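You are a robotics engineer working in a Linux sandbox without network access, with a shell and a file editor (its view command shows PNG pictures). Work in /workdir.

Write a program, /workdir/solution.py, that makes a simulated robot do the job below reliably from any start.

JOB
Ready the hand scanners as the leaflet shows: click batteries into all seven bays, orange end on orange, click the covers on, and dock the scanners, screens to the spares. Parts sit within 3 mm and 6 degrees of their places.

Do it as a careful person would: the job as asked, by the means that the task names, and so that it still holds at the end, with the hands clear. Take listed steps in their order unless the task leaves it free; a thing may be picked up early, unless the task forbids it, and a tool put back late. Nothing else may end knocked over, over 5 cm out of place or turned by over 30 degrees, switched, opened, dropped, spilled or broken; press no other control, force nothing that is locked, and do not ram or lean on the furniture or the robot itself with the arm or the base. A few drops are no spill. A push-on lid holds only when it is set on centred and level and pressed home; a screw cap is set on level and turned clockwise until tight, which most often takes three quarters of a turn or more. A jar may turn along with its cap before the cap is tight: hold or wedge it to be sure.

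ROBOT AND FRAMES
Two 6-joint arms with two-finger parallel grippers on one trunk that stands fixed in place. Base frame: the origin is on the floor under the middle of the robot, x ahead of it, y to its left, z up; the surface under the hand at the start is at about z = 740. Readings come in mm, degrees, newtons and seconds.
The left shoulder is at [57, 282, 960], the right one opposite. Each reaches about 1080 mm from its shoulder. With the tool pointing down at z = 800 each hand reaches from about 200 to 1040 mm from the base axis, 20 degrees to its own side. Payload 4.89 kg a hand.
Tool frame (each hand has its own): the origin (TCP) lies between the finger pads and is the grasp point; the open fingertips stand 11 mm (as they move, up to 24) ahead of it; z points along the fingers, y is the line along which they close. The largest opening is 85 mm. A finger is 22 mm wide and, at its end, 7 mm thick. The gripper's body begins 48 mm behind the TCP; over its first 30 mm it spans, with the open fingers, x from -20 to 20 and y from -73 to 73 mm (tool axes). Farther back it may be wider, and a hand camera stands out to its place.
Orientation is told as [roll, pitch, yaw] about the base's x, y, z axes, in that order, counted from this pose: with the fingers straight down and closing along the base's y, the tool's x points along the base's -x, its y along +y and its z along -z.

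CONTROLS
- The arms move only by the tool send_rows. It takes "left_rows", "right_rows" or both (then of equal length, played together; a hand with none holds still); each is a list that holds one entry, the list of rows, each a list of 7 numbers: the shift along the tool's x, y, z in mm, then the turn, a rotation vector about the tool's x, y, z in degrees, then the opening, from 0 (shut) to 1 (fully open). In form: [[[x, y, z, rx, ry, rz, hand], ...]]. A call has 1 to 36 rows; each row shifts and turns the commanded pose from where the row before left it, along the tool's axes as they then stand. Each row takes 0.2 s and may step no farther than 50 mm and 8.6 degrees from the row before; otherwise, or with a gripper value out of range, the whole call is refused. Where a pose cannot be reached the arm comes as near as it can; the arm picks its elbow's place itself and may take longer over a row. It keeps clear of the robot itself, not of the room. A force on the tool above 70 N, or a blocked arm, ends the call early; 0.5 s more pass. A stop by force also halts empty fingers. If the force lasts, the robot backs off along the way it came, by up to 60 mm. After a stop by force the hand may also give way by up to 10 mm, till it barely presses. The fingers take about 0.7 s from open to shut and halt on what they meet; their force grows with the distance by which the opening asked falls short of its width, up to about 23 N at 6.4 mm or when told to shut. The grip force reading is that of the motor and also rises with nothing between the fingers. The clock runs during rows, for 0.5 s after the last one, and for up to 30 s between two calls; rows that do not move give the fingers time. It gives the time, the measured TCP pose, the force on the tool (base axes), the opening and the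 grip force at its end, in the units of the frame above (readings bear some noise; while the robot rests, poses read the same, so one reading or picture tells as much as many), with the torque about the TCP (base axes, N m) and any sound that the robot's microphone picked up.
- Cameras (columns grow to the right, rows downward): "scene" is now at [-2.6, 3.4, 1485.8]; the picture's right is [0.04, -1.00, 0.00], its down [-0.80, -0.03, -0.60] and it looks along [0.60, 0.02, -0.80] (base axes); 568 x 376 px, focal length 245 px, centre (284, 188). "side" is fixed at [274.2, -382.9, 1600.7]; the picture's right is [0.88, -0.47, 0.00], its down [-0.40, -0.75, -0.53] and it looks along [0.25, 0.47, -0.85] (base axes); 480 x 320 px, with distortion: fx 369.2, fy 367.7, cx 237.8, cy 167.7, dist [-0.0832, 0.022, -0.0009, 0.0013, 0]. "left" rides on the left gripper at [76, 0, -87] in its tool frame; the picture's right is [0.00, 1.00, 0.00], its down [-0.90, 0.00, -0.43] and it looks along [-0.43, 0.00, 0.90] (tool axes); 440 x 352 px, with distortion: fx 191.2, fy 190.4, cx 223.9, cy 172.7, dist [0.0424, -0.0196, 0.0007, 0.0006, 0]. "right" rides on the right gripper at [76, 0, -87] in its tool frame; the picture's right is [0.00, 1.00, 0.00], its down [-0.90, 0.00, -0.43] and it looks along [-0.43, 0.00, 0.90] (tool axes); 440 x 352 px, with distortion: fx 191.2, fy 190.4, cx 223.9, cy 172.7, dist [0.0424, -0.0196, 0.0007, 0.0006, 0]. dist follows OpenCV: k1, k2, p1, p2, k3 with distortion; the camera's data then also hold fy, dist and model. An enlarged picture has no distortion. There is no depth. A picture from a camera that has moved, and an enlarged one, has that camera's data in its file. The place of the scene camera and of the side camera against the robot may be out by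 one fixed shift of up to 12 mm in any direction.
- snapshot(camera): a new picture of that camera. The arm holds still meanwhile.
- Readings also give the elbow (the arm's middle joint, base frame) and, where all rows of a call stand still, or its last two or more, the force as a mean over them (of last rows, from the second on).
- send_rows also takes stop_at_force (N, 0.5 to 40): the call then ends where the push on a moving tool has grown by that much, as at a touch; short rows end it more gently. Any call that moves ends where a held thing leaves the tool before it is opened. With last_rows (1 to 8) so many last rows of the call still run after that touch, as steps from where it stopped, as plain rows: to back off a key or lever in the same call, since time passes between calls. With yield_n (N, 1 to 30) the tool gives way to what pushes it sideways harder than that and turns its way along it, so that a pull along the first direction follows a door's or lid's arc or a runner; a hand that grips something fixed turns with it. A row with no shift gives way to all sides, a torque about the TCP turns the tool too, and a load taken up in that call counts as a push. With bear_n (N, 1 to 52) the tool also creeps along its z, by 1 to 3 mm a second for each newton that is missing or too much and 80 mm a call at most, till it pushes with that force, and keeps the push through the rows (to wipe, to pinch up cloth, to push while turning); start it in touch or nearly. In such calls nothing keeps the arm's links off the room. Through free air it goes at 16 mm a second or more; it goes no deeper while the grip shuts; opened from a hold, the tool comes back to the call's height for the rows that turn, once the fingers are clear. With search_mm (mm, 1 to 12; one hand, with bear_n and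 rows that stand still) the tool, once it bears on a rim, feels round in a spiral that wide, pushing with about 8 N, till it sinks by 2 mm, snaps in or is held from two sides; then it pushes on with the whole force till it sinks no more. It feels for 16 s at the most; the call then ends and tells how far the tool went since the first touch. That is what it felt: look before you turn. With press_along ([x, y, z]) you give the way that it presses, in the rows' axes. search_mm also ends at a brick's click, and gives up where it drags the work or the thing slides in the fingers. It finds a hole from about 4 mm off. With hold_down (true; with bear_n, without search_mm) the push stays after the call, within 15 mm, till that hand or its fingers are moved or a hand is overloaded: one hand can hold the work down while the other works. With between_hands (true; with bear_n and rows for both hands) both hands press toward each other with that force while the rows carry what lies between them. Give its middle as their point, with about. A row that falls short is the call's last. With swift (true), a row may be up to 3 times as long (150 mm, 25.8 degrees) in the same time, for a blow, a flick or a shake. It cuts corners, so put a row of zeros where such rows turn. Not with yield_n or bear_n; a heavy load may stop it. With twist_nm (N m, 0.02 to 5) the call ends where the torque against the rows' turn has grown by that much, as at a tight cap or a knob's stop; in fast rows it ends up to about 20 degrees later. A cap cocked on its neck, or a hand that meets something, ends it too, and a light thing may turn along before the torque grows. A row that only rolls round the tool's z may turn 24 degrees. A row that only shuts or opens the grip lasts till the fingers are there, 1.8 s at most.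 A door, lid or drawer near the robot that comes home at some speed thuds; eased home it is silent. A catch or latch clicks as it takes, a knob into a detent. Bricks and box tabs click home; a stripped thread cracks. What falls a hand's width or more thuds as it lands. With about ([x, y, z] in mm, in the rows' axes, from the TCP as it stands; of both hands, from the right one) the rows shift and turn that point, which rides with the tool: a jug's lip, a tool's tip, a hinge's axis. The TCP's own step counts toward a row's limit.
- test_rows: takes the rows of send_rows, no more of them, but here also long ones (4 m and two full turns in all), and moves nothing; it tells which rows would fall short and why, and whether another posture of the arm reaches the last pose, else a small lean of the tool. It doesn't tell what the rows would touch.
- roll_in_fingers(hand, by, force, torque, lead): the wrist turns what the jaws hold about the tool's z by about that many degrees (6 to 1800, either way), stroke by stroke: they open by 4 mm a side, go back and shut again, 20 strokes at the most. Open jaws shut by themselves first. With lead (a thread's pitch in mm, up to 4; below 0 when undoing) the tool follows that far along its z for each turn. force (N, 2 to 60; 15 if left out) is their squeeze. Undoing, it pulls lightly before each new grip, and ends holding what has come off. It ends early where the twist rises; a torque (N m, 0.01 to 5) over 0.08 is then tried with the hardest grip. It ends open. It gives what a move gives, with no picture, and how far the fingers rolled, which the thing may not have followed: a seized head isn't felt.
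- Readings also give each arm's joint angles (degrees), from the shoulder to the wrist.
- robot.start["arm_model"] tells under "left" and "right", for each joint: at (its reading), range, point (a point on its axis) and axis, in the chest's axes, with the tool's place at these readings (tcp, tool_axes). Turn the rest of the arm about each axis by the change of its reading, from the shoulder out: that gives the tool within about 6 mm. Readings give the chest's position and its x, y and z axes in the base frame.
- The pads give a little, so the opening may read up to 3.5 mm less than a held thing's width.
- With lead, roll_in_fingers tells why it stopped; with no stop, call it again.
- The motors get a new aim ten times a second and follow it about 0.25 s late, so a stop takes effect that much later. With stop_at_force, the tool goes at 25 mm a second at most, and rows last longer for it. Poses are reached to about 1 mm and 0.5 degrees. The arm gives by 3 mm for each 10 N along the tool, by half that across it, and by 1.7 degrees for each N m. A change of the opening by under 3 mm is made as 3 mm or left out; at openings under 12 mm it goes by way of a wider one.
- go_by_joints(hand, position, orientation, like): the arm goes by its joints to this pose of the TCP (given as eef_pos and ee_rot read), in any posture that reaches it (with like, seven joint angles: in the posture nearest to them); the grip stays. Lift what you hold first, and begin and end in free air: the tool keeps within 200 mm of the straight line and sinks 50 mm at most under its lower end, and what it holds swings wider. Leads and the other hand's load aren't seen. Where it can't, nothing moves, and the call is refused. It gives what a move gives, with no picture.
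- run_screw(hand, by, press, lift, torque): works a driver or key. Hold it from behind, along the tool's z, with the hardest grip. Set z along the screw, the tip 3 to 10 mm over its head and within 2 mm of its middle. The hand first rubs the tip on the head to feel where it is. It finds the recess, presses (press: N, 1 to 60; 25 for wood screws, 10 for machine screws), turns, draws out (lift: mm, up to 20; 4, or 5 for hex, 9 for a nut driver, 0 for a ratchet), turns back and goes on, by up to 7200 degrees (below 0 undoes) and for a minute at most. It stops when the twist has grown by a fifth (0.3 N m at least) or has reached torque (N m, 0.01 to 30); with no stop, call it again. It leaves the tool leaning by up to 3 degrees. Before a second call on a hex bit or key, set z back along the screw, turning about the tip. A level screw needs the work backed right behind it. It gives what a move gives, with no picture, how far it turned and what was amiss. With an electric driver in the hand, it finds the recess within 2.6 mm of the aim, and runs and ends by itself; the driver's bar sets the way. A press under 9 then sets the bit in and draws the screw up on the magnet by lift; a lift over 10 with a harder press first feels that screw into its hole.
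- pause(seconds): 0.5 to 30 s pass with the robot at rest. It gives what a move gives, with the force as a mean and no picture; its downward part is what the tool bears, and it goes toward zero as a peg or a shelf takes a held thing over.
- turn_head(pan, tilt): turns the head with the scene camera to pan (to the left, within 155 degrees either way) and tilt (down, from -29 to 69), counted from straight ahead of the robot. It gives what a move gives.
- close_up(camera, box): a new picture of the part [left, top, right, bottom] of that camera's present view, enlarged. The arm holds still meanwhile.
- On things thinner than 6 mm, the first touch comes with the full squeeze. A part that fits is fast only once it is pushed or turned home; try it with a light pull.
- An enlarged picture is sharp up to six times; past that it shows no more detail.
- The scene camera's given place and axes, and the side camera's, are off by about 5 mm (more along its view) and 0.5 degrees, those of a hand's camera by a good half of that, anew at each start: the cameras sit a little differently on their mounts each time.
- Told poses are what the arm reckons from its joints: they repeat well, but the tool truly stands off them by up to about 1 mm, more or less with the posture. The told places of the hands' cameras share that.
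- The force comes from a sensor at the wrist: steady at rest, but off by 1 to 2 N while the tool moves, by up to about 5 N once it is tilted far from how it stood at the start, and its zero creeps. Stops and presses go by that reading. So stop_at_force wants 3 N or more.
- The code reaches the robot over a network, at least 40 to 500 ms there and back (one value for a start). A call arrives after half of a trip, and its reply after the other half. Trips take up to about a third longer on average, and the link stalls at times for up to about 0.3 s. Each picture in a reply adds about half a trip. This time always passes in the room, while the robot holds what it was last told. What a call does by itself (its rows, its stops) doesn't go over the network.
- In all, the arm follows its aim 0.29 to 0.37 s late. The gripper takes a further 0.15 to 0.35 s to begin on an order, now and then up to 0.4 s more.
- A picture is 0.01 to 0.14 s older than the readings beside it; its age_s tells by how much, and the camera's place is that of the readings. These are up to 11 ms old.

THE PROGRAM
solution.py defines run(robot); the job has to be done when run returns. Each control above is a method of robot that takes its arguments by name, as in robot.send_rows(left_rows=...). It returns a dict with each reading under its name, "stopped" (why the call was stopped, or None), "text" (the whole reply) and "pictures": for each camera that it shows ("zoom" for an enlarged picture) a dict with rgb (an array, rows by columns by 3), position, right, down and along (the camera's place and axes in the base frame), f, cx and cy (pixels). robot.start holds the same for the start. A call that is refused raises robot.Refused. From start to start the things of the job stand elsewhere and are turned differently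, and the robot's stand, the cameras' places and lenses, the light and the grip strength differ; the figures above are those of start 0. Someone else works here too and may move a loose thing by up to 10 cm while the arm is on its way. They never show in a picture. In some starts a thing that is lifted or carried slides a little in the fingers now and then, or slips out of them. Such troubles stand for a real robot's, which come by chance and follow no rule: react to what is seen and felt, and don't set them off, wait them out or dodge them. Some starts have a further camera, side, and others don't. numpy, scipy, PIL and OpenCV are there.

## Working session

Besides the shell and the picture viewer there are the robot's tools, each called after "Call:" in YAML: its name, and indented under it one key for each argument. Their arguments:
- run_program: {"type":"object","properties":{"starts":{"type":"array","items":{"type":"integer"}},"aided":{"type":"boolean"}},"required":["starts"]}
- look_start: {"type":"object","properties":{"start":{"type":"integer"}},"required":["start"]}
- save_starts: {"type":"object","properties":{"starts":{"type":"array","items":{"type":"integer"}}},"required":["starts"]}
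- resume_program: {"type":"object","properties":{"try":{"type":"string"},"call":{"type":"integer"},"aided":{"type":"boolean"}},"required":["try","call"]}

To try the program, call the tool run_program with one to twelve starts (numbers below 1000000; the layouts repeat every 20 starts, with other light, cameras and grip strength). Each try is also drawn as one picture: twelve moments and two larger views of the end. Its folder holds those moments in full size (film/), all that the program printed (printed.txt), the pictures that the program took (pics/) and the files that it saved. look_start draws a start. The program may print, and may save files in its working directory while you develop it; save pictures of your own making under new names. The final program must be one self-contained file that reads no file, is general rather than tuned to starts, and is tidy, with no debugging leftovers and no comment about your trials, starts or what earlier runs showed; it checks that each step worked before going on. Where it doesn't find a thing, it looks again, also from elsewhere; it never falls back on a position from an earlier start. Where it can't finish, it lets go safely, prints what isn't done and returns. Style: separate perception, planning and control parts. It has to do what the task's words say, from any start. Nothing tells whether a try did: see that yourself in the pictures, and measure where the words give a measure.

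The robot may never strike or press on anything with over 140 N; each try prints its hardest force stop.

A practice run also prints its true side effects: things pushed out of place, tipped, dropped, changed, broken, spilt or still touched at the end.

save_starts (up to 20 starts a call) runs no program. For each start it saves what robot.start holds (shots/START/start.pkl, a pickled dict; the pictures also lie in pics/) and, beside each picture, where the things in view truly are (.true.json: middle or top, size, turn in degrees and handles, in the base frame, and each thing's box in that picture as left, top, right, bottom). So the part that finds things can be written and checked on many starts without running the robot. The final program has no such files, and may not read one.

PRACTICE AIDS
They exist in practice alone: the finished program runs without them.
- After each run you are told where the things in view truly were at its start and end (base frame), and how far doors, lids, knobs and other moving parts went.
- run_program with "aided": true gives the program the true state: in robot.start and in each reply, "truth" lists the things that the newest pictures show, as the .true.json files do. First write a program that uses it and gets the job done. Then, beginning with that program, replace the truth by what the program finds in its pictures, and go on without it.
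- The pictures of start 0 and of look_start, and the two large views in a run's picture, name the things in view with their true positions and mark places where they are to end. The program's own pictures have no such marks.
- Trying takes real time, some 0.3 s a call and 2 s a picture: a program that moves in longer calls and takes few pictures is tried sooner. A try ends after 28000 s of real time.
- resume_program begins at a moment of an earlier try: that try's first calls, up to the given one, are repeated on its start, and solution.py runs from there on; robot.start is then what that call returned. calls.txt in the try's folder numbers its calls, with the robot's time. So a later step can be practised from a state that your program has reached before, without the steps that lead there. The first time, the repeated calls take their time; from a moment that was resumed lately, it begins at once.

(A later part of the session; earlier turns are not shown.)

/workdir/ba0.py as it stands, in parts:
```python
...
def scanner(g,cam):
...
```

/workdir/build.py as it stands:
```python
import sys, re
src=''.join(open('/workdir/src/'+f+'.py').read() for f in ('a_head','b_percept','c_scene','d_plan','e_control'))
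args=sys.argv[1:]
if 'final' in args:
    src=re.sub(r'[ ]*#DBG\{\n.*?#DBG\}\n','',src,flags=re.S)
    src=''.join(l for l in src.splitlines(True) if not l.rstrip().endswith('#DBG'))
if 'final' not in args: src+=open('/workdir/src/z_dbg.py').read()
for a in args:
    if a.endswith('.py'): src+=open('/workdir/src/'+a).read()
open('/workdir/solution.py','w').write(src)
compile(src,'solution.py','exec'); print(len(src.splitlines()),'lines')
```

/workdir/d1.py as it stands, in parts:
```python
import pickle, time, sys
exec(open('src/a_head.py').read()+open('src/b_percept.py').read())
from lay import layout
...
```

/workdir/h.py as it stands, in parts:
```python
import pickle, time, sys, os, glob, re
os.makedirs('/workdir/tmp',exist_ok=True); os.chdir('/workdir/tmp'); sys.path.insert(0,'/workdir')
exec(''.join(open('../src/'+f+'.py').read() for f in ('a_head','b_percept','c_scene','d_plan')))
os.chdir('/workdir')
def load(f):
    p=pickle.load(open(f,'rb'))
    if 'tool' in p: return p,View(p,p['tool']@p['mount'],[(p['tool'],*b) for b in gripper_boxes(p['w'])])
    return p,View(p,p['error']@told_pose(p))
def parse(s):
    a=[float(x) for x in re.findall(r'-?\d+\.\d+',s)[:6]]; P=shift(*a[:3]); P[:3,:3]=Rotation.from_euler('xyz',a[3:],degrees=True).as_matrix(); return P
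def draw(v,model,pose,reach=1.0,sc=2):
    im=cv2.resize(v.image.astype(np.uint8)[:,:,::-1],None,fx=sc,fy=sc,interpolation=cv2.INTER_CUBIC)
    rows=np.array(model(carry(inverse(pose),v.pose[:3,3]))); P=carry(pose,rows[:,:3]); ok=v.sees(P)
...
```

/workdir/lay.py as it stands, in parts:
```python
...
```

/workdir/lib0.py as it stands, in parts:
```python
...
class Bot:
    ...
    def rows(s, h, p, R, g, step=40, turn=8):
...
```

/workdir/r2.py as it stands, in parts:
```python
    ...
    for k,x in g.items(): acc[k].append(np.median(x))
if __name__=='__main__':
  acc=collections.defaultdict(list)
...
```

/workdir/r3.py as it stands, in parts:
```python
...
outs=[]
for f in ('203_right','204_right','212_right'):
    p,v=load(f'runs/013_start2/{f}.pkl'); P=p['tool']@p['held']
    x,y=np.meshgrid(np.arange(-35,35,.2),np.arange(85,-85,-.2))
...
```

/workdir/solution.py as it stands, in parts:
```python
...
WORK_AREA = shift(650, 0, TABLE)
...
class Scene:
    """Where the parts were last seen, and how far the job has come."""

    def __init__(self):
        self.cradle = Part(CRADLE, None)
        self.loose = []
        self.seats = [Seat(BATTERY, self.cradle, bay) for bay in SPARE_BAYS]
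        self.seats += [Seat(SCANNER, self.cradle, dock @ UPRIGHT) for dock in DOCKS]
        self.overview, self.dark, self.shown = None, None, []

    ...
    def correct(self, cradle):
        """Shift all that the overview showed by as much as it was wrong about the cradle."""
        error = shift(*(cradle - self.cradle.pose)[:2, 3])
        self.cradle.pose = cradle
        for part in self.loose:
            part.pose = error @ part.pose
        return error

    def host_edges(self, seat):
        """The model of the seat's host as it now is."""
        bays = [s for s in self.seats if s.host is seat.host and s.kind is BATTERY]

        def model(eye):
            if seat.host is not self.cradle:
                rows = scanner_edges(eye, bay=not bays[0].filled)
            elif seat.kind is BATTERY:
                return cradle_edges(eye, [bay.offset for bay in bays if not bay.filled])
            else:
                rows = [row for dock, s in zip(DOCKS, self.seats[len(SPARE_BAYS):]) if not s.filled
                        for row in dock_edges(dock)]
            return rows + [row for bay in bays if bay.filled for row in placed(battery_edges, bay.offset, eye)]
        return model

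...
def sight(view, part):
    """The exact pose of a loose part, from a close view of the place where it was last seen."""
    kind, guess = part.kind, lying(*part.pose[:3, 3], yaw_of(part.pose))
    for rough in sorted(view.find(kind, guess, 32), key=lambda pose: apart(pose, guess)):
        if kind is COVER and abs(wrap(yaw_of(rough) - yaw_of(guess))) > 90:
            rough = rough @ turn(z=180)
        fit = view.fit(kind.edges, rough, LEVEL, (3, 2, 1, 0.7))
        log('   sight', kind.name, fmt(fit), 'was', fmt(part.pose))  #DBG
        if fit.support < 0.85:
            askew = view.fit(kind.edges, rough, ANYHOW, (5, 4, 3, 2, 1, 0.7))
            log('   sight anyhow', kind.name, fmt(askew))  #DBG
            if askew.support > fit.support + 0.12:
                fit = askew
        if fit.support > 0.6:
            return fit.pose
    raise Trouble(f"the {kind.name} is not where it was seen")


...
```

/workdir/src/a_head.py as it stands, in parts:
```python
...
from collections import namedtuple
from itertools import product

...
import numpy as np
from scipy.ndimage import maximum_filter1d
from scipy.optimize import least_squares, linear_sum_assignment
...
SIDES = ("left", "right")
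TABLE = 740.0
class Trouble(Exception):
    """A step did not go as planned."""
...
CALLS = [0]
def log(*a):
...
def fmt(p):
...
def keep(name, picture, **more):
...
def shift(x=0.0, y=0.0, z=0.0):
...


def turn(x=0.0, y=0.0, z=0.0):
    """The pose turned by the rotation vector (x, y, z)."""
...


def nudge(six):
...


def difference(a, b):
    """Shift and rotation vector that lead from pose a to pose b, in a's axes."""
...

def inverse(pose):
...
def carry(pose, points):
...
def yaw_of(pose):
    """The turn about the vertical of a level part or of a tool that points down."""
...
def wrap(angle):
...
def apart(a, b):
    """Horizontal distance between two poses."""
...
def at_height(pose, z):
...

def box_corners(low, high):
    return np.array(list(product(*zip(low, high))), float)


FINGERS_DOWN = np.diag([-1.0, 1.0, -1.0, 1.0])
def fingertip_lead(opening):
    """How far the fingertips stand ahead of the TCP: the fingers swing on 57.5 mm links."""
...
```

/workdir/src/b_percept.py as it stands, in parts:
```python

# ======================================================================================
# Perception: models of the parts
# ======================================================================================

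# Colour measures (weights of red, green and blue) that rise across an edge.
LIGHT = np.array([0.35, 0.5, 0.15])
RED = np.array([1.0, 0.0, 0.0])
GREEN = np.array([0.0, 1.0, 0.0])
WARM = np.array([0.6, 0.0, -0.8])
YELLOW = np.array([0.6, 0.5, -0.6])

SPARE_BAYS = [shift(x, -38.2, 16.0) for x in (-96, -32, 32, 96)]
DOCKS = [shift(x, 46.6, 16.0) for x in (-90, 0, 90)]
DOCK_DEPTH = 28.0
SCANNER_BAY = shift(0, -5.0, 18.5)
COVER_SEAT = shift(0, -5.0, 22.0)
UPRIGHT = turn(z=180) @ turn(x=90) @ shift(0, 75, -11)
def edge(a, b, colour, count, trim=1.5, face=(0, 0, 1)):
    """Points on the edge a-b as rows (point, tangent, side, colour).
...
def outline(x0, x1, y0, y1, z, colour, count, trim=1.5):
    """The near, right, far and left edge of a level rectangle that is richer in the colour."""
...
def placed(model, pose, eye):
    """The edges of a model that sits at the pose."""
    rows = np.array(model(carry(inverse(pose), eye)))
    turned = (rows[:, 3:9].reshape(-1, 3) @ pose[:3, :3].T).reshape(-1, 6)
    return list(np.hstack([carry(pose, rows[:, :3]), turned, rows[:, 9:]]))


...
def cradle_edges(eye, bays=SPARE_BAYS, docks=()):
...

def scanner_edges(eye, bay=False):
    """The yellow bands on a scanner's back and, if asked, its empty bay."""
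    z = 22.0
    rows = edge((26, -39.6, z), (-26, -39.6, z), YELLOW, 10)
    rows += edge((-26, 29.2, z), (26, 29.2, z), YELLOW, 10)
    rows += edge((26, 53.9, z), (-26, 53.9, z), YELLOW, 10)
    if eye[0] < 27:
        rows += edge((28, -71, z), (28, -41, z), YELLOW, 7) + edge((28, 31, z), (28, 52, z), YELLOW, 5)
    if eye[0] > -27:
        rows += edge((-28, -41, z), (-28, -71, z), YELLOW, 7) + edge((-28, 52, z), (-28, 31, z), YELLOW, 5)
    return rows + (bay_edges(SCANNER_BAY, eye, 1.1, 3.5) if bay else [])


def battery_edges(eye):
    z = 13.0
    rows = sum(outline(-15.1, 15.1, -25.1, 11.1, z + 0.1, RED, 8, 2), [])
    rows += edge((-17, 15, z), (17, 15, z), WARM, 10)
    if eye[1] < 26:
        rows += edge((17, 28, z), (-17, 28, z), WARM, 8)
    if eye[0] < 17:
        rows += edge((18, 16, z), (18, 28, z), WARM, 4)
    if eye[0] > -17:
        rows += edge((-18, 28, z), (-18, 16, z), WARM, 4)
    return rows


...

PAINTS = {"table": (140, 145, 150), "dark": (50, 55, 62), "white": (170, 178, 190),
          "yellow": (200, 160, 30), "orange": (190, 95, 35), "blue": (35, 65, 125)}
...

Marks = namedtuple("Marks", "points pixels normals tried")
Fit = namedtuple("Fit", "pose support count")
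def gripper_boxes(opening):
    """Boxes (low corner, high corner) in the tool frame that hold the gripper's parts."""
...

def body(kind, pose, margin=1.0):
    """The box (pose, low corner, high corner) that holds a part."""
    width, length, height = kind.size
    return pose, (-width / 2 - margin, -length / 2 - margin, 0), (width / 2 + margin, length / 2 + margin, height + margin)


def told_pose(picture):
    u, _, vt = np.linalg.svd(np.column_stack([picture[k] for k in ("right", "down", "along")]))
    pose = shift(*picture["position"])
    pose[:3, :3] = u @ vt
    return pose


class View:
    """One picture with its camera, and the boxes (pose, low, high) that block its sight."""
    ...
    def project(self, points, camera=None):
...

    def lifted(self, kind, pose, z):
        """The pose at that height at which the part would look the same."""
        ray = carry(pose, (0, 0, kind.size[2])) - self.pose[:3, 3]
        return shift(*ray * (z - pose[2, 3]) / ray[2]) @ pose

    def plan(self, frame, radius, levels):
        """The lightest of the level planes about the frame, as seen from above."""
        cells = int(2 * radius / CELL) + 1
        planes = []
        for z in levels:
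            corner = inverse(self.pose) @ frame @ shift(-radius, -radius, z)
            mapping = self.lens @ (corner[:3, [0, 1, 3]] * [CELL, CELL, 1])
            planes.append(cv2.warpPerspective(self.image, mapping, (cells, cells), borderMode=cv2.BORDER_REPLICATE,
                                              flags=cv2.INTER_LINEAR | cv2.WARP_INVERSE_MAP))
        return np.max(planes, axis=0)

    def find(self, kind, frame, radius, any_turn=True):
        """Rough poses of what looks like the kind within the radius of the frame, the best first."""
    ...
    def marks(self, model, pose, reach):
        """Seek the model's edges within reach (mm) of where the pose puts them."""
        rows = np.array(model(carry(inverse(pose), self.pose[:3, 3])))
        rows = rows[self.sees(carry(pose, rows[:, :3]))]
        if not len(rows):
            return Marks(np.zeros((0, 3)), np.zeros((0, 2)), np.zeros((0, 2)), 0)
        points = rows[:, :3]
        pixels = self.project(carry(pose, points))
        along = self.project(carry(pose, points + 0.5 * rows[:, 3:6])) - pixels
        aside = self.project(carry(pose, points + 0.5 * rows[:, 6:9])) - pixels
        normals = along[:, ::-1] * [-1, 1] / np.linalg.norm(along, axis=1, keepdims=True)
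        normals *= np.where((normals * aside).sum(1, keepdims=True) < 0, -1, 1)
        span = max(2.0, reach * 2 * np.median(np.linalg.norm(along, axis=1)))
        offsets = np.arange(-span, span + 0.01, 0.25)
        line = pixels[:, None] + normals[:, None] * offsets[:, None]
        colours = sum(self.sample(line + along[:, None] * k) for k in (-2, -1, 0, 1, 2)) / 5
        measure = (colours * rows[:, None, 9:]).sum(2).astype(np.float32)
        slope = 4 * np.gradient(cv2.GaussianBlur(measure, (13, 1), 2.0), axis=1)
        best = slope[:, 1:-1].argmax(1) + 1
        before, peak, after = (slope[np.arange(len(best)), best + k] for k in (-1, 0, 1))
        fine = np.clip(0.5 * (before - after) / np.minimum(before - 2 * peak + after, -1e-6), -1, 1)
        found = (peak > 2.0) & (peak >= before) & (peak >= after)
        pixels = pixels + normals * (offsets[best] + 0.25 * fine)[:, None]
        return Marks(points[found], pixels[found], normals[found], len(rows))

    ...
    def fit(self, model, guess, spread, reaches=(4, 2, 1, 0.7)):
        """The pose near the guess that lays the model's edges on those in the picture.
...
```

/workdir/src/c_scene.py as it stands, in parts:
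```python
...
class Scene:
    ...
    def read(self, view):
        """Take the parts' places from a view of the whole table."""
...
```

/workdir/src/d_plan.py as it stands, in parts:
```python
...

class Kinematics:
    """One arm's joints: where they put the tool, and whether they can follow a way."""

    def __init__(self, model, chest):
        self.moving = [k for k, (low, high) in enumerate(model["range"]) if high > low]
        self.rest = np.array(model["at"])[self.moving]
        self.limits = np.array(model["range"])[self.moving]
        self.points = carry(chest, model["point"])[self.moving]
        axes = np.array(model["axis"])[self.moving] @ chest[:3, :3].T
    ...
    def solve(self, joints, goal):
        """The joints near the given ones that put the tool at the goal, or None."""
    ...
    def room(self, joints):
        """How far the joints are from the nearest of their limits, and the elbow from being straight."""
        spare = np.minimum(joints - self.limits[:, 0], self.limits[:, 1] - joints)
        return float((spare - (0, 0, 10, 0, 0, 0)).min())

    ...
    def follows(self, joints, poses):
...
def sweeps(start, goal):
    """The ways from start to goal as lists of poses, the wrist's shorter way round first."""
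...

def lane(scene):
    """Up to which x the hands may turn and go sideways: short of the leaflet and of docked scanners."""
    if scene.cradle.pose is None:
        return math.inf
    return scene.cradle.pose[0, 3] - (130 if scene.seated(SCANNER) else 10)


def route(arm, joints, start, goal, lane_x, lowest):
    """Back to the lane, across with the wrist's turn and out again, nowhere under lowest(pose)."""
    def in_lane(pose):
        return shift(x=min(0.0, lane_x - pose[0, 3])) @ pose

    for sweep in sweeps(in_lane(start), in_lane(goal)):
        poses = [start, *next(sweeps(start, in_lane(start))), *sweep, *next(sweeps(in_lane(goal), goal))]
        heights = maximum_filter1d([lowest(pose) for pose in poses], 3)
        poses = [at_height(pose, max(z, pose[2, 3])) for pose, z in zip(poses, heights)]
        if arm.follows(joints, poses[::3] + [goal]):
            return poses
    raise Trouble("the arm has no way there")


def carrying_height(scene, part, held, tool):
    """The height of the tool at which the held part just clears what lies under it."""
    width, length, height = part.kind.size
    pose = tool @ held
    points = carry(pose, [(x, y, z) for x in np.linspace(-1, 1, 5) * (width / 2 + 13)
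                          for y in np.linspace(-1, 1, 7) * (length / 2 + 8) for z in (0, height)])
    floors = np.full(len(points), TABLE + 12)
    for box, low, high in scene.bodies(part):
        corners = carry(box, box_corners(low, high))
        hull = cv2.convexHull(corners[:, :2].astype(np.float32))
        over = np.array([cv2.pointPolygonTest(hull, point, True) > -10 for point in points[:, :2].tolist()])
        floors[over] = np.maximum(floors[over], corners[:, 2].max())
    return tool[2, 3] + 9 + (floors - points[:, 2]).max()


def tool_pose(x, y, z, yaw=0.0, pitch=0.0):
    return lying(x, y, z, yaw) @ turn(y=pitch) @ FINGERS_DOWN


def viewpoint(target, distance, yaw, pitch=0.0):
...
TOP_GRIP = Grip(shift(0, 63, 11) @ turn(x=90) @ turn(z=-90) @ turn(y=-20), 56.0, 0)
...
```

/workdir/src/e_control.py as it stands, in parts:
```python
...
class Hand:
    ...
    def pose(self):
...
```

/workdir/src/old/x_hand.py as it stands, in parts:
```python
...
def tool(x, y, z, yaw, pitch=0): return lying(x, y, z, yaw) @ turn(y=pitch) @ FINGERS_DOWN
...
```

View /workdir/tmp.png

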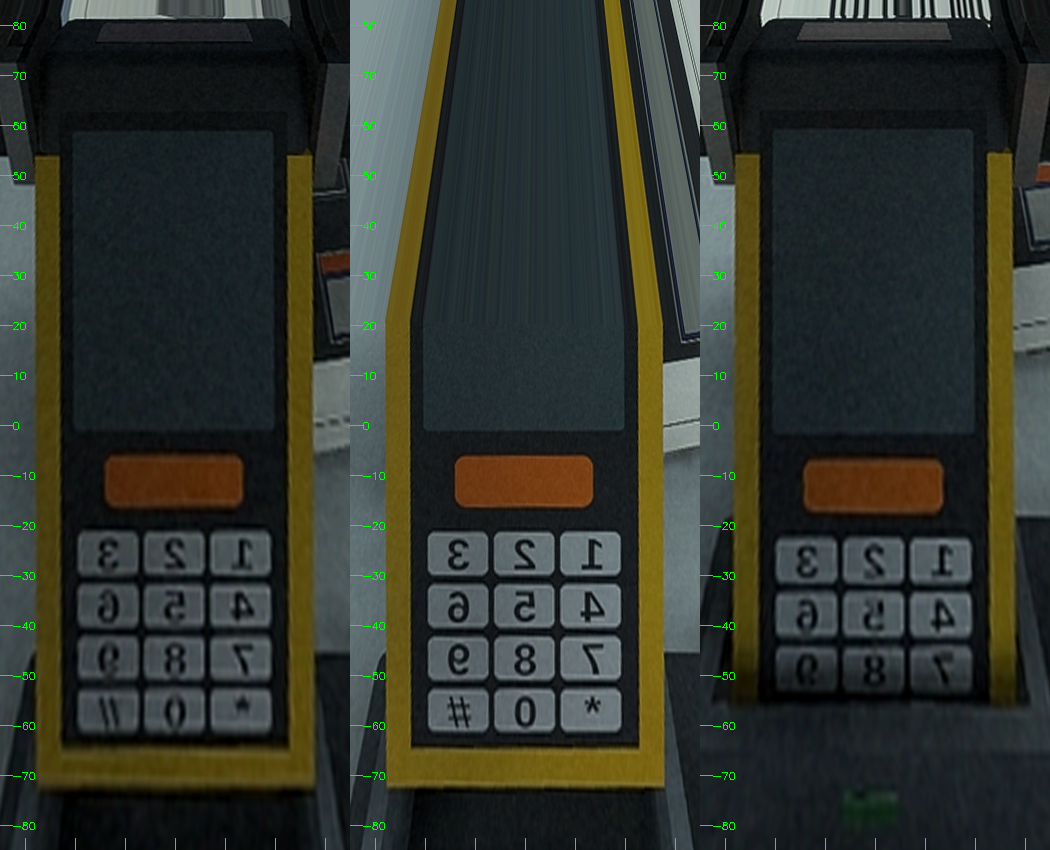

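```bash
cd /workdir && cat > r4.py <<'E'
exec(open('r2.py').read().split("if __name__")[0])
DOWN=(0,0,-1)
def known(eye):
    r=edge((28,-72,0),(28,50,0),-YELLOW,20,face=DOWN)+edge((-28,50,0),(-28,-72,0),-YELLOW,20,face=DOWN)
    r+=edge((-27,-75,0),(27,-75,0),-YELLOW,12,face=DOWN)
    r+=edge((27.5,53.9,0),(23.5,53.9,0),-YELLOW,3,.8,face=DOWN)+edge((-23.5,53.9,0),(-27.5,53.9,0),-YELLOW,3,.8,face=DOWN)
    return r
def inner(eye):
    f=lambda r:[np.r_[q[:9],q[9:]] for q in r]
    r=sum(outline(-22.9,22.9,-66.5,52,0,-YELLOW,10,3)[:2]+outline(-22.9,22.9,-66.5,52,0,-YELLOW,10,3)[3:],[])
    r+=sum(outline(-13.7,13.7,-17.6,-7.2,0,WARM,5,3),[])+sum(outline(-20,20,-2,59,0,LIGHT,8,3),[])
    return r
for f in ('203_right','194_right'):
    p,v=load(f'runs/013_start2/{f}.pkl')
    P=p['tool']@p['held'] if p['held'] is not None else p['tool']@shift(z=60)@inverse(TOP_GRIP.tool)
    ft=v.fit(known,P,(3,3,3,3,2,2),(4,2,1,1,.7)); print(fmt(ft),np.round(difference(P,ft.pose),2))
    acc=collections.defaultdict(list)
    mk=v.marks(inner,ft.pose,3.0); eye=carry(inverse(ft.pose),v.pose[:3,3])
    rays=(np.c_[mk.pixels,np.ones(len(mk.pixels))]@np.linalg.inv(v.lens).T)@(inverse(ft.pose)@v.pose)[:3,:3].T
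    hit=eye+rays*((mk.points[:,2]-eye[2])/rays[:,2])[:,None]; rows=np.array(inner(eye))
    for pt,h in zip(mk.points,hit):
        r=rows[np.argmin(np.linalg.norm(rows[:,:3]-pt,axis=1))]; ax=0 if abs(r[4])>.5 else 1
        acc['xy'[ax],float(pt[ax].round(1))].append(h[ax])
    print({k:float(np.median(x).round(2)) for k,x in sorted(acc.items())})
E
python3 r4.py
```

```text
[742.3 -87.1 877.6 | 89.6 -0.2 96.3] sup 0.84 n 49 [-0.21 -0.46  1.01 -0.3   0.04  0.16]
{('x', -22.9): -23.13, ('x', -20.0): -20.43, ('x', -13.7): -13.82, ('x', 13.7): 13.95, ('x', 20.0): 20.1, ('x', 22.9): 22.99, ('y', -66.5): -66.75, ('y', -17.6): -17.21, ('y', -7.2): -7.19, ('y', -2.0): -1.94, ('y', 59.0): 58.91}
[524.7 -134.4 857.0 | 53.5 -0.8 179.8] sup 0.79 n 46 [-1.02  2.95 -1.91 -1.19 -0.44  0.29]
{('x', -22.9): -23.32, ('x', -20.0): -20.33, ('x', -13.7): -14.32, ('x', 13.7): 12.9, ('x', 20.0): 19.48, ('x', 22.9): 22.13, ('y', -66.5): -69.6, ('y', -17.6): -18.97, ('y', -7.2): -7.81, ('y', -2.0): -3.09, ('y', 59.0): 57.99}
```

```bash
cd /workdir && cat > k1.py <<'E'
exec(open('h.py').read())
st=pickle.load(open('shots/2/start.pkl','rb'))
chest=shift(*st['chest position']); chest[:3,:3]=Rotation.from_matrix(np.transpose(st['chest axes'])).as_matrix()
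arms={s:Kinematics(st['arm_model'][s],chest) for s in SIDES}
np.set_printoptions(precision=0,suppress=True,linewidth=150)
a=arms['left']; print(a.limits.T,a.rest,a.points,np.round(a.axes,1),a.tool[:3,3],sep='\n')
for side,sg in (('left',1),('right',-1)):
  for yaw in (0,-30,30,-50,50):
    o=[]
    for tilt in (55,75,90):
        P=shift(510,0,860)@turn(z=yaw)@turn(x=-sg*tilt)@turn(z=90*sg*-1)@FINGERS_DOWN
        j=arms[side].rest
        for t in np.linspace(0.1,1,10):
            if j is not None: j=arms[side].solve(j,shift(510,0,860)@turn(z=yaw)@turn(x=-sg*tilt*t)@turn(z=90*sg*-1)@FINGERS_DOWN)
        o.append(str(j))
    print(side,yaw,*o)
E
python3 k1.py
```

```text
[[-170.  -95.    2.  -66. -170. -175.]
 [ 170.  112.  164.  273.  170.  175.]]
[ -2.  16.  87. 102.  90.  -2.]
[[  60.  420.  960.]
 [  66.  282.  960.]
 [ 176.  418. 1369.]
 [ 558.  434. 1285.]
 [ 564.  307. 1285.]
 [ 664.  311. 1185.]]
[[ 0.  0. -1.]
 [-0.  1.  0.]
 [-0.  1.  0.]
 [ 0. -1.  0.]
 [ 1.  0.  0.]
 [-0.  0.  1.]]
[ 664.  311. 1043.]
left 0 [ 11.  31. 124. 169.  36. -72.] [  7.  44. 124. 191.  16. -66.] [  6.  64. 104. 258.   6.   0.]
left -30 [  11.   32.  104.  111.   39. -120.] [   8.   39.   98.   83.   26. -147.] [   7.   49.   87.   46.   22. -180.]
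left 30 [ 17.  35. 131. 212.  56. -28.] [ 13.  52. 127. 248.  45. -15.] [ 13.  63. 119. 272.  43.   0.]
left -50 [  14.   38.   88.   86.   48. -141.] [  12.   48.   78.   60.   41. -162.] [  11.   57.   69.   36.   39. -180.]
left 50 [ 26.  37. 131. 222.  78.  -8.] [ 24.  53. 128. 255.  75.  -4.] [ 24.  63. 121. 274.  74.   0.]
right 0 [ 11.  31. 124. 169.  36. -72.] [  7.  44. 124. 191.  16. -66.] [  6.  64. 104. 258.   6.   0.]
right -30 [ 17.  35. 131. 212.  56. -28.] [ 13.  52. 127. 248.  45. -15.] [ 13.  63. 119. 272.  43.   0.]
right 30 [  11.   32.  104.  111.   39. -120.] [   8.   39.   98.   83.   26. -147.] [   8.   49.   87.   46.   22. -180.]
right -50 [ 26.  37. 131. 222.  78.  -8.] [ 24.  53. 128. 255.  75.  -4.] [ 24.  63. 121. 274.  74.  -0.]
right 50 [  14.   38.   88.   86.   48. -141.] [  12.   48.   78.   60.   41. -162.] [  11.   57.   69.   36.   39. -180.]
```

```bash
cd /workdir && cat > k2.py <<'E'
exec(open('k1.py').read().split('a=arms')[0])
res=[]
for x in (480,560,640):
  for y in (-100,0,100):
    for yaw in (20,35,50):
      for tip in (0,10,20):
        js=[]
        for side,sg in (('left',1),('right',-1)):
            j=arms[side].rest; tilt=90-sg*tip
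            for t in np.linspace(0.2,1,5):
                if j is not None: j=arms[side].solve(j,shift(x,y,850+tip*5)@turn(z=yaw)@turn(x=-sg*tilt*t)@turn(z=90*sg*-1)@shift(z=20)@FINGERS_DOWN)
            js.append(j)
        if any(j is None for j in js): continue
        room=min(min(arms[s].room(np.r_[j[:5],0]),abs(j[4])) for s,j in zip(SIDES,js))
        res.append((room,x,y,yaw,tip,js))
for tip in (0,10,20):
  for x in (480,560,640):
    r=max((q for q in res if q[4]==tip and q[1]==x),key=lambda q:q[0],default=None)
    if r: print(round(r[0]),*r[1:5],*r[5])
E
python3 k2.py
```

```text
6 480 -100 20 0 [ 21.  65. 112. 267.  41.  -0.] [  -7.   42.  105.   57.   27. -180.]
16 560 -100 20 0 [ 18.  66. 101. 257.  38.  -0.] [  -6.   48.   90.   48.   26. -180.]
25 640 -100 20 0 [ 15.  69.  89. 248.  35.  -0.] [  -5.   56.   72.   39.   25. -180.]
27 480 -100 20 10 [ 22.  50. 121. 246.  43. -11.] [  -6.   45.   99.   32.   28. -199.]
29 560 -100 35 10 [ 25.  51. 114. 244.  60.  -6.] [  -2.   58.   70.   21.   38. -193.]
34 640 -100 35 10 [ 21.  54. 104. 236.  57.  -7.] [  -2.   69.   46.    8.   38. -193.]
28 480 -100 20 20 [ 23.  33. 126. 220.  47. -20.] [  -5.   48.   94.   11.   32. -216.]
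36 560 -100 50 20 [ 33.  37. 118. 224.  83.  -2.] [   2.   67.   51.    1.   51. -197.]
31 640 -100 20 20 [ 17.  42. 104. 204.  41. -25.] [  -4.   66.   55.  -11.   31. -218.]
```

```bash
cd /workdir && mkdir -p src/v1 && cp src/[a-e]_*.py src/v1/ && python3 - <<'E'
s=open('src/a_head.py').read()
s=s.replace("from scipy.ndimage import maximum_filter1d","from scipy.ndimage import binary_fill_holes, distance_transform_edt, maximum_filter1d")
s=s.replace('''def box_corners(low, high):
    return np.array(list(product(*zip(low, high))), float)
''','''def lattice(low, high, count=2):
    """Points all through a box: with a count of two, its corners."""
    return np.array(list(product(*np.linspace(low, high, count).T)))


def levelled(pose):
    return lying(*pose[:2, 3], TABLE, yaw_of(pose))
''')
s=s.replace("from itertools import product","from functools import lru_cache\nfrom itertools import product")
open('src/a_head.py','w').write(s)

s=open('src/b_percept.py').read()
s=s.replace('''    rows = np.array(model(carry(inverse(pose), eye)))
    turned''','''    rows = np.reshape(model(carry(inverse(pose), eye)), (-1, 12))
    turned''')
s=s.replace('''    """The yellow bands on a scanner's back and, if asked, its empty bay."""
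    z = 22.0
''','''    """The yellow bands on a scanner's back and, if asked, its empty bay; or else its front."""
    z = 22.0
    if eye[2] < z:
        return screen_edges() if eye[2] < 0 else []
''')
s=s.replace('''def scanner_edges(''','''def screen_edges():
    """A scanner's front: the yellow rim, the screen and the orange key."""
    rim, panel = outline(-28, 28, -75, 54, 0, YELLOW, 12, 3), outline(-23, 23, -66.7, 54, 0, -YELLOW, 12, 3)
    del rim[2], panel[2]
    screen, key = outline(-20.2, 20.2, -2, 59, 0, LIGHT, 6, 3), outline(-13.9, 13.9, -17.3, -7.2, 0, WARM, 6, 3)
    return sum(rim + panel + screen + key, [])


def scanner_edges(''')
s=s.replace('''    z = 13.0
    rows = sum(''','''    z = 13.0
    if eye[2] < z:
        return []
    rows = sum(''')
a=s.index('PAINTS = {'); b=s.index('# ======================================================================================\n# Perception: pictures')
s=s[:a]+'''WHITE, DARK, BLUE, ORANGE, GOLD = range(5)
PAINTS = np.float32([(170, 178, 190), (50, 55, 62), (35, 65, 125), (190, 95, 35), (200, 160, 30)])
TABLE_GREY = (140, 145, 150)
CELL = 2.0


class Kind:
    """A kind of part: a box of one shade with patches (low corner, high corner, shade) of others.

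    edges is its fine model. Its stamp is its look from above with a rim of table, one pixel to a
    cell, to be matched at the levels and through the tint with at least that score.
    """

    def __init__(self, name, size, shade, patches=(), edges=None, rim=0, score=1.0, levels=None, tint=np.copy):
        def shades_at(points):
            shades = np.full(points.shape[:-1], shade)
            for low, high, other in patches:
                shades[np.all((points > low) & (points < high), -1)] = other
            return shades

        self.name, self.size, self.edges = name, np.array(size, float), edges
        self.score, self.levels, self.tint = score, levels or size[2:], tint
        half = self.size / 2
        self.middle = half * (0, 0, 1)
        self.box = self.middle - half, self.middle + half
        x, y = np.meshgrid(*(np.arange(0.5 - h - rim, h + rim) for h in half[:2]))
        image = PAINTS[shades_at(np.dstack([x, y, np.full_like(x, size[2] + 0.5)]))]
        image[(abs(x) > half[0]) | (abs(y) > half[1])] = TABLE_GREY
        self.stamp = cv2.resize(image, None, fx=1 / CELL, fy=1 / CELL, interpolation=cv2.INTER_AREA)
        skin = []
        for normal in np.vstack([np.eye(3), -np.eye(3)]):
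            spans = [[n * h] if n else np.linspace(0.7 - h, h - 0.7, int(h / 1.5) + 1) for n, h in zip(normal, half)]
            skin += [(*point, *normal) for point in product(*spans)]
        self.skin, self.normals = np.hsplit(np.array(skin), 2)
        self.shades = shades_at(self.middle + self.skin + self.normals / 2)


def bay_patches(bay):
    x, y, z = bay[:3, 3]
    return [((x - 18, y - 28, z), (x + 18, y + 15, z + 1), WHITE), ((x - 18, y + 15, z), (x + 18, y + 28, z + 1), ORANGE)]


def yellowness(image):
    return np.maximum(image @ np.float32([-0.5, 1.5, -1.0]), 0)


CRADLE = Kind("cradle", (270, 154, 16), DARK, sum(map(bay_patches, SPARE_BAYS), []), cradle_edges, -4, 0.68)
DOCK = Kind("dock", (70, 36, DOCK_DEPTH), DARK)
BAY = Kind("bay", (42, 62, 0), DARK, bay_patches(shift()), score=0.7)
SCANNER = Kind("scanner", (56, 150, 22), GOLD,
               [((-29, 54, -1), (29, 76, 23), DARK), ((-28, -40, 22), (28, 29, 23), DARK), *bay_patches(COVER_SEAT),
                ((-23, -67, -1), (23, 55, 0), DARK), ((-20, -63, -1), (20, -22, 0), WHITE),
                ((-14, -17, -1), (14, -7, 0), ORANGE)], scanner_edges, 7, 0.65, tint=yellowness)
BATTERY = Kind("battery", (36, 56, 13), BLUE,
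               [((-19, 15, 0), (19, 29, 14), ORANGE), ((-15, -25, 13), (15, 11, 14), WHITE)], battery_edges, 1, 0.55)
COVER = Kind("cover", (44, 64, 12), DARK, (), cover_edges, 5, 0.72, levels=(0, 12))


'''+s[b:]
a=s.index('def body('); b=s.index('def told_pose')
s=s[:a]+s[b:]
a=s.index('    def lifted('); b=s.index('    def plan(')
s=s[:a]+'''    def pixels(self, points):
        """The rows and columns at which the points appear, kept within the picture."""
        last = np.array(self.image.shape[1::-1]) - 1
        return tuple(np.moveaxis(np.clip(self.project(points) + 0.5, 0, last).astype(int), -1, 0)[::-1])

    def beneath(self, pixels, z):
        """The points at those heights that appear at the pixels."""
        rays = np.c_[pixels, np.ones(len(pixels))] @ np.linalg.inv(self.lens).T @ self.pose[:3, :3].T
        return self.pose[:3, 3] + rays * ((z - self.pose[2, 3]) / rays[:, 2])[:, None]

    def grown(self, image, by, at):
        """The image with its bright areas grown by so many mm, as measured at that point."""
        radius = round(by * self.lens[0, 0] / max(carry(inverse(self.pose), at)[2], 100))
        return cv2.dilate(image.astype(np.uint8), np.ones((2 * radius + 1,) * 2))

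    def shades(self):
        """The shade of each pixel, judged against the grey of the table."""
        image = cv2.GaussianBlur(self.image, (0, 0), 0.8) + 6
        faintest = image.min(2)
        red, green, blue = np.moveaxis(image / np.median(image[faintest >= np.percentile(faintest, 50)], 0), 2, 0)
        warm = red > 2.2 * blue
        return np.select([blue > 1.6 * red, warm & (green < 0.62 * red), warm, green < 0.56], [BLUE, ORANGE, GOLD, DARK], WHITE)

    def evidence(self, things):
        """For each shade and pixel: 1 where the shade shows, less if one of the things explains it, else -1."""
        expected = np.zeros(self.image.shape[:2], np.uint8)
        for thing in sorted(things, key=lambda thing: carry(thing.pose, thing.kind.middle)[2]):
            kind, layer = thing.kind, np.zeros_like(expected)
            facing = kind.normals @ (carry(inverse(thing.pose), self.pose[:3, 3]) - kind.middle) > 0
            layer[self.pixels(carry(thing.pose, kind.middle + kind.skin[facing]))] = kind.shades[facing] + 1
            layer = self.grown(layer, 2, thing.pose[:3, 3])
            expected = np.where(layer > 0, layer, expected)
        shades = self.shades()
        maps = np.float32([np.where(shades <= DARK, 0.2, -1)] + [
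            np.where(shades == shade, 1 - 0.7 * self.grown(expected == shade + 1, 3, WORK_AREA[:3, 3]), -1)
            for shade in (DARK, BLUE, ORANGE, GOLD)])
        unseen = cv2.rectangle(np.zeros_like(expected), (0, 0), expected.shape[::-1], 1, 5)
        for pose, low, high in self.blockers:
            cv2.fillConvexPoly(unseen, cv2.convexHull(np.int32(self.project(carry(pose, lattice(low, high, 6))))), 1)
        return maps * (unseen == 0)

'''+s[b:]
s=s.replace('''        rows = np.array(model(carry(inverse(pose), self.pose[:3, 3])))
        rows = rows[self''','''        rows = np.reshape(model(carry(inverse(pose), self.pose[:3, 3])), (-1, 12))
        rows = rows[self''')
s=s.replace('''Marks = namedtuple(''','''WORK_AREA = lying(650, 0, TABLE, -90)
WORK_RADIUS = 540.0

Marks = namedtuple(''')
s+='''

def likeliest(kind, views, things, seed=0):
    """The pose, turned any way, in which a part best matches the shades in the views.

    Random poses are bred toward a good match. Returns the best pose with its match, as a sum
    and as a share of the most that it could be.
    """
    random = np.random.default_rng(seed)
    evidence = [np.array([cv2.GaussianBlur(layer, (0, 0), 1.2) for layer in view.evidence(things)]) for view in views]
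    some = random.permutation(len(kind.skin))[:600]
    skin, normals, shades = kind.skin[some], kind.normals[some], kind.shades[some]

    def match(turns, middles):
        points = skin @ turns.inv().as_matrix() + middles[:, None]
        total, most = -8 * np.maximum(TABLE - 1 - points[..., 2].min(1), 0), 0
        for view, maps in zip(views, evidence):
            sight = turns.inv().apply(view.pose[:3, 3] - middles)
            facing = np.maximum(sight @ normals.T, 0) / np.linalg.norm(sight, axis=1, keepdims=True)
            total = total + (facing * maps[(shades, *view.pixels(points))]).sum(1)
            most = most + facing @ np.where(shades == WHITE, 0.2, 1)
        return total, total / most

    def breed():
        count = 800
        odds = np.maximum(evidence[0][np.setdiff1d(shades, WHITE)].max(0), 0.01) ** 3
        starts = np.unravel_index(random.choice(odds.size, 4 * count, p=odds.ravel() / odds.sum()), odds.shape)
        middles = views[0].beneath(np.transpose(starts[::-1]), TABLE + random.uniform(5, 25 + kind.size[1] / 2, 4 * count))
        turns = Rotation.from_quat(random.normal(size=(4 * count, 4)))
        for step in np.geomspace(kind.size[1] / 4, 0.5, 30):
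            parents = np.repeat(np.argsort(-match(turns, middles)[0])[:count // 8], 8)
            steps = random.normal(0, step, (count, 6)) * random.random((count, 1))
            flips = np.pi * np.eye(20, 3)[random.integers(20, size=count)]
            turns = turns[parents] * Rotation.from_rotvec(flips) * Rotation.from_rotvec(steps[:, 3:] * 3 / kind.size[[1, 0, 1]])
            middles = middles[parents] + steps[:, :3]
        totals, shares = match(turns, middles)
        best = totals.argmax()
        pose = shift(*middles[best]) @ turn(*turns[best].as_rotvec(degrees=True)) @ shift(*-kind.middle)
        log('      bred', fmt(pose), round(totals[best]), round(shares[best], 2))  #DBG
        return totals[best], shares[best], pose

    return max((breed() for _ in range(3)), key=lambda result: result[0])[1:]
'''
open('src/b_percept.py','w').write(s)
E
cat > src/c_scene.py <<'E'


# ======================================================================================
# Perception: what lies where
# ======================================================================================

# How far a guess may be out, as three shifts and three turns.
LEVEL = (5, 5, 0.4, 0.05, 0.05, 6)
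IN_HAND = (3, 1, 4, 1, 4, 1)
FOREIGN_HEIGHT = 65.0


class Part:
    """A part; one that has strayed may lie anywhere near its pose."""

    def __init__(self, kind, pose, strayed=False):
        self.kind, self.pose, self.strayed = kind, pose, strayed
        self.searched = False
        self.failed_grips = []

    @property
    def middle(self):
        return carry(self.pose, self.kind.middle)

    @property
    def lies_flat(self):
        return self.pose[2, 2] > 0.995 and abs(self.pose[2, 3] - TABLE) < 4


class Seat:
    """A place on a host part, and whether a part of the kind has gone home in it."""

    def __init__(self, kind, host, offset):
        self.kind, self.host, self.offset = kind, host, offset
        self.filled = False

    @property
    def pose(self):
        return self.host.pose @ self.offset


class Scene:
    """Where the parts were last seen, and how far the job has come."""

    def __init__(self):
        self.cradle = Part(CRADLE, WORK_AREA, strayed=True)
        self.loose = []
        self.seats = [Seat(BATTERY, self.cradle, bay) for bay in SPARE_BAYS]
        self.seats += [Seat(SCANNER, self.cradle, dock @ UPRIGHT) for dock in DOCKS]
        self.first_view = self.last_view = None
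        self.surroundings = self.foreign_gaps = None
        self.spots = []

    def lying(self, kind):
        return [part for part in self.loose if part.kind is kind]

    def vacant(self, kind):
        return [seat for seat in self.seats if seat.kind is kind and not seat.filled]

    def strays(self):
        return [part for part in [self.cradle] + self.loose if part.strayed]

    def things(self, but=None):
        """All that has a known place, without the part but and what is in it."""
        def known(part):
            return part is not but and not part.strayed

        docks = [Part(DOCK, self.cradle.pose @ dock) for dock in DOCKS if known(self.cradle)]
        seated = [seat for seat in self.seats if seat.filled and known(seat.host)]
        return [*filter(known, [self.cradle] + self.loose), *docks, *seated]

    def obstacles(self, points, but=None):
        """How far the points lie beside each thing on the table, and the heights of the things' tops."""
        gaps, tops = [np.full(len(points), -math.inf)], [TABLE]
        if self.first_view:
            gaps.append(self.foreign_gaps[self.first_view.pixels(points * (1, 1, 0) + (0, 0, TABLE))])
            tops.append(TABLE + FOREIGN_HEIGHT)
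        for thing in self.things(but):
            back = inverse(at_height(levelled(thing.pose), 0))
            corners, local = carry(back @ thing.pose, lattice(*thing.kind.box)), carry(back, points)
            gaps.append(np.maximum(local - corners.max(0), corners.min(0) - local)[:, :2].max(1))
            tops.append(corners[:, 2].max())
        return np.array(gaps), np.array(tops)[:, None]

    # ---- views of the whole table

    def begin(self, view):
        """Take stock of the parts, and of all else that stands on the table."""
        cradles = sightings(view, CRADLE)
        if not cradles:
            raise Trouble("the cradle is not to be seen")
        self.cradle.pose, self.cradle.strayed = cradles[0], False
        for kind in (SCANNER, BATTERY, COVER):
            poses = sightings(view, kind)
            for k in range(len(self.vacant(kind))):
                self.loose.append(Part(kind, poses[k]) if k < len(poses) else Part(kind, cradles[0], strayed=True))
            if kind is SCANNER:
                self.seats += [seat for part in self.loose
                               for seat in (Seat(BATTERY, part, SCANNER_BAY), Seat(COVER, part, COVER_SEAT))]
        self.spots = [part.pose[:2, 3] for part in self.loose if not part.strayed]
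        self.first_view = self.last_view = view
        unexplained = view.evidence(self.things()).max(0) > 0.9
        self.surroundings = view.grown(unexplained, 4, WORK_AREA[:3, 3]) > 0
        table = view.shades() == WHITE
        foreign = cv2.morphologyEx(np.uint8(unexplained & binary_fill_holes(table)), cv2.MORPH_OPEN, np.ones((9, 9)))
        scale = np.linalg.norm(self.cradle.middle - view.pose[:3, 3]) / view.lens[0, 0]
        self.foreign_gaps = (distance_transform_edt(foreign == 0) - distance_transform_edt(foreign)) * scale

    def review(self, view):
        """Note which loose parts no longer lie as they did."""
        self.last_view = view
        for kind in (SCANNER, BATTERY, COVER):
            poses = sightings(view, kind) if self.lying(kind) else []
            for part in self.lying(kind):
                near = [pose for pose in poses if apart(pose, part.pose) < 22]
                part.strayed = part.strayed or not near or not part.lies_flat
                if not part.strayed:
                    part.pose, part.searched = near[0], False

    def correct(self, cradle):
        """Shift all that the overview showed by as much as it was wrong about the cradle."""
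        error = shift(*(cradle - self.cradle.pose)[:2, 3])
        self.cradle.pose = cradle
        for thing in {*self.loose, self.first_view, self.last_view}:
            thing.pose = error @ thing.pose
        self.spots = [spot + error[:2, 3] for spot in self.spots]
        return error

    def hints(self, part):
        """Where to look for a stray: at new blots of its shades, at its last place, at older blots."""
        view = self.last_view
        shown = view.evidence(self.things())[np.setdiff1d(part.kind.shades, WHITE)].max(0) > 0.9

        def blots(mask):
            mask = cv2.morphologyEx(np.uint8(mask), cv2.MORPH_OPEN, np.ones((3, 3)))
            _, _, stats, middles = cv2.connectedComponentsWithStats(view.grown(mask, 4, part.middle))
            places = view.beneath(middles[1:][stats[1:, cv2.CC_STAT_AREA] > 600], TABLE + 12)
            places = [place for place in places if np.linalg.norm(place - WORK_AREA[:3, 3]) < WORK_RADIUS]
            return sorted(places, key=lambda place: np.linalg.norm(place - part.middle))

        last = np.r_[part.middle[:2], TABLE + 20]
        return blots(shown & ~self.surroundings)[:3] + [last] + blots(shown & (self.foreign_gaps < 0))[:3]

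    # ---- close views

    def recognise(self, part, views):
        """Take a stray's pose from close views. Returns whether they show it."""
        share, pose = likeliest(part.kind, views, self.things())
        found = Part(part.kind, pose)
        twins = [thing for thing in self.things() if thing.kind is part.kind
                 and np.linalg.norm(carry(thing.pose, part.kind.middle) - found.middle) < 16]
        log('   recognised', part.kind.name, fmt(pose), np.round(found.middle, 1), round(share, 2), len(twins))  #DBG
        if share < 0.45 or twins:
            return False
        part.pose = levelled(pose) if found.lies_flat else pose
        part.strayed, part.searched = False, True
        return True

    def host_edges(self, seat):
        """The model of the seat's host as it now is."""
        seats = [other for other in self.seats if other.host is seat.host]
        empty = [other.offset for other in seats if other.kind is BATTERY and not other.filled]
        filled = [other.offset for other in seats if other.kind is BATTERY and other.filled]
        docks = [other.offset @ inverse(UPRIGHT) for other in self.vacant(SCANNER) if seat.kind is SCANNER]

        def model(eye):
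            rows = cradle_edges(eye, empty, docks) if seat.host is self.cradle else scanner_edges(eye, bool(empty))
            return rows + [row for bay in filled for row in placed(battery_edges, bay, eye)]
        return model

    def sight_host(self, view, seat):
        """Take the pose of the seat's host from a close view, in which the nearest bay serves as the landmark."""
        host = seat.host
        host.pose = guess = levelled(host.pose)
        bay = min((other for other in self.seats if other.host is host and other.kind is BATTERY),
                  key=lambda other: apart(other.pose, seat.pose))
        found = [] if seat.kind is SCANNER else view.find(BATTERY if bay.filled else BAY, bay.pose, 22, any_turn=False)
        if found:
            turned = abs(wrap(yaw_of(found[0]) - yaw_of(guess))) > 5
            guess = found[0] @ inverse(bay.offset) if turned else shift(*(found[0] - bay.pose)[:3, 3]) @ guess
        around = self.host_edges(seat)
        fit = view.fit(lambda eye: placed(around, inverse(bay.offset), eye), guess @ bay.offset, LEVEL, (4, 3, 2, 1, 0.7))
        log('   host', len(found), fmt(fit), 'was', fmt(bay.pose))  #DBG
        if fit.support < 0.6 or fit.count < 25:
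            host.strayed = True
            raise Trouble(f"the {host.kind.name} is not where it was seen")
        host.pose = fit.pose @ inverse(bay.offset)


def sightings(view, kind):
    """The poses of all that looks like a part of the kind lying flat on the table, the best first."""
    fits = [(rough, view.fit(kind.edges, rough, (2, 2, 0.1, 0.01, 0.01, 3), (4, 2, 1.5)))
            for rough in view.find(kind, WORK_AREA, WORK_RADIUS)]
    return [fit.pose if fit.support > 0.6 else rough for rough, fit in fits]


def sight(view, part):
    """The exact pose of a part that lies flat, from a close view of the place where it was last seen."""
    kind, guess = part.kind, levelled(part.pose)
    for rough in sorted(view.find(kind, guess, 25, any_turn=False), key=lambda pose: apart(pose, guess)):
        fit = view.fit(kind.edges, rough, LEVEL, (3, 2, 1, 0.7))
        log('   sight', kind.name, fmt(fit), 'was', fmt(part.pose))  #DBG
        if fit.support > 0.7:
            return fit.pose
    raise Trouble(f"the {kind.name} is not where it was seen")


def sight_held(view, kind, tool, held):
    """The pose in the tool's frame of a part that may have slid in the fingers, or None."""
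    fit = view.fit(lambda eye: placed(kind.edges, held, eye), tool, IN_HAND, (6, 4, 2, 1, 0.7))
    log('   held', fmt(Fit(inverse(tool) @ fit.pose @ held, *fit[1:])), 'moved', np.round(difference(tool, fit.pose), 1).tolist())  #DBG
    return inverse(tool) @ fit.pose @ held if fit.support > 0.5 else None
E
python3 - <<'E'
s=open('/workdir/src/d_plan.py').read()
kin=s[s.index('class Kinematics'):s.index('def lane(')]
kin=kin.replace('''        """How far the joints are from the nearest of their limits, and the elbow from being straight."""
        spare = np.minimum(joints - self.limits[:, 0], self.limits[:, 1] - joints)
        return float((spare - (0, 0, 10, 0, 0, 0)).min())''','''        """How far the joints are from their limits, and the elbow and the wrist from being straight."""
        spare = np.minimum(joints - self.limits[:, 0], self.limits[:, 1] - joints)
        return float(min(*spare, spare[2] - 10, joints[4] - 4))''')
head='''

# ======================================================================================
# Planning: the arms' ways
# ======================================================================================

FREE_HEIGHT = TABLE + 94.0
CAMERA = np.array([76.0, 0.0, -87.0])
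SIGHT_LINE = np.array([-0.43, 0.0, 0.903])
WRIST_BOXES = [((38, -24, -115), (100, 24, -72)), ((-60, -60, -330), (60, 60, -150))]


'''
rest='''def lane(scene):
    """How far before the cradle's middle the hands turn and go sideways: short of the leaflet and of docked scanners."""
    return 10 if len(scene.vacant(SCANNER)) == len(DOCKS) else 130


def route(scene, arm, joints, start, goal, lowest):
    """Back to the lane, across with the wrist's turn and out again, nowhere under lowest(pose)."""
    def in_lane(pose):
        beyond = carry(inverse(scene.cradle.pose), pose[:3, 3])[1] + lane(scene)
        return shift(*-max(beyond, 0) * scene.cradle.pose[:3, 1]) @ pose if abs(pose[1, 3]) < 600 else pose

    for sweep in sweeps(in_lane(start), in_lane(goal)):
        poses = [start, *next(sweeps(start, in_lane(start))), *sweep, *next(sweeps(in_lane(goal), goal))]
        heights = maximum_filter1d([lowest(pose) for pose in poses], 3)
        poses = [at_height(pose, max(z, pose[2, 3])) for pose, z in zip(poses, heights)]
        if arm.follows(joints, poses[::3] + [goal]):
            return poses
    raise Trouble("the arm has no way there")


def bulk(kind):
    """The box that holds a part; a scanner is carried with its cover on."""
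    low, high = kind.box
    return low, high + (0, 0, COVER.size[2] * (kind is SCANNER))


def hand_points(opening, part=None, held=None):
    """Points all through a hand and the part in it, in the tool's frame."""
    points = [lattice(*box, 4) for box in gripper_boxes(opening) + WRIST_BOXES]
    return np.vstack(points + ([carry(held, lattice(*bulk(part.kind), 6))] if part else []))


def clear_height(scene, tool, points, but):
    """The height of the tool at which its points pass just over all that lies under them."""
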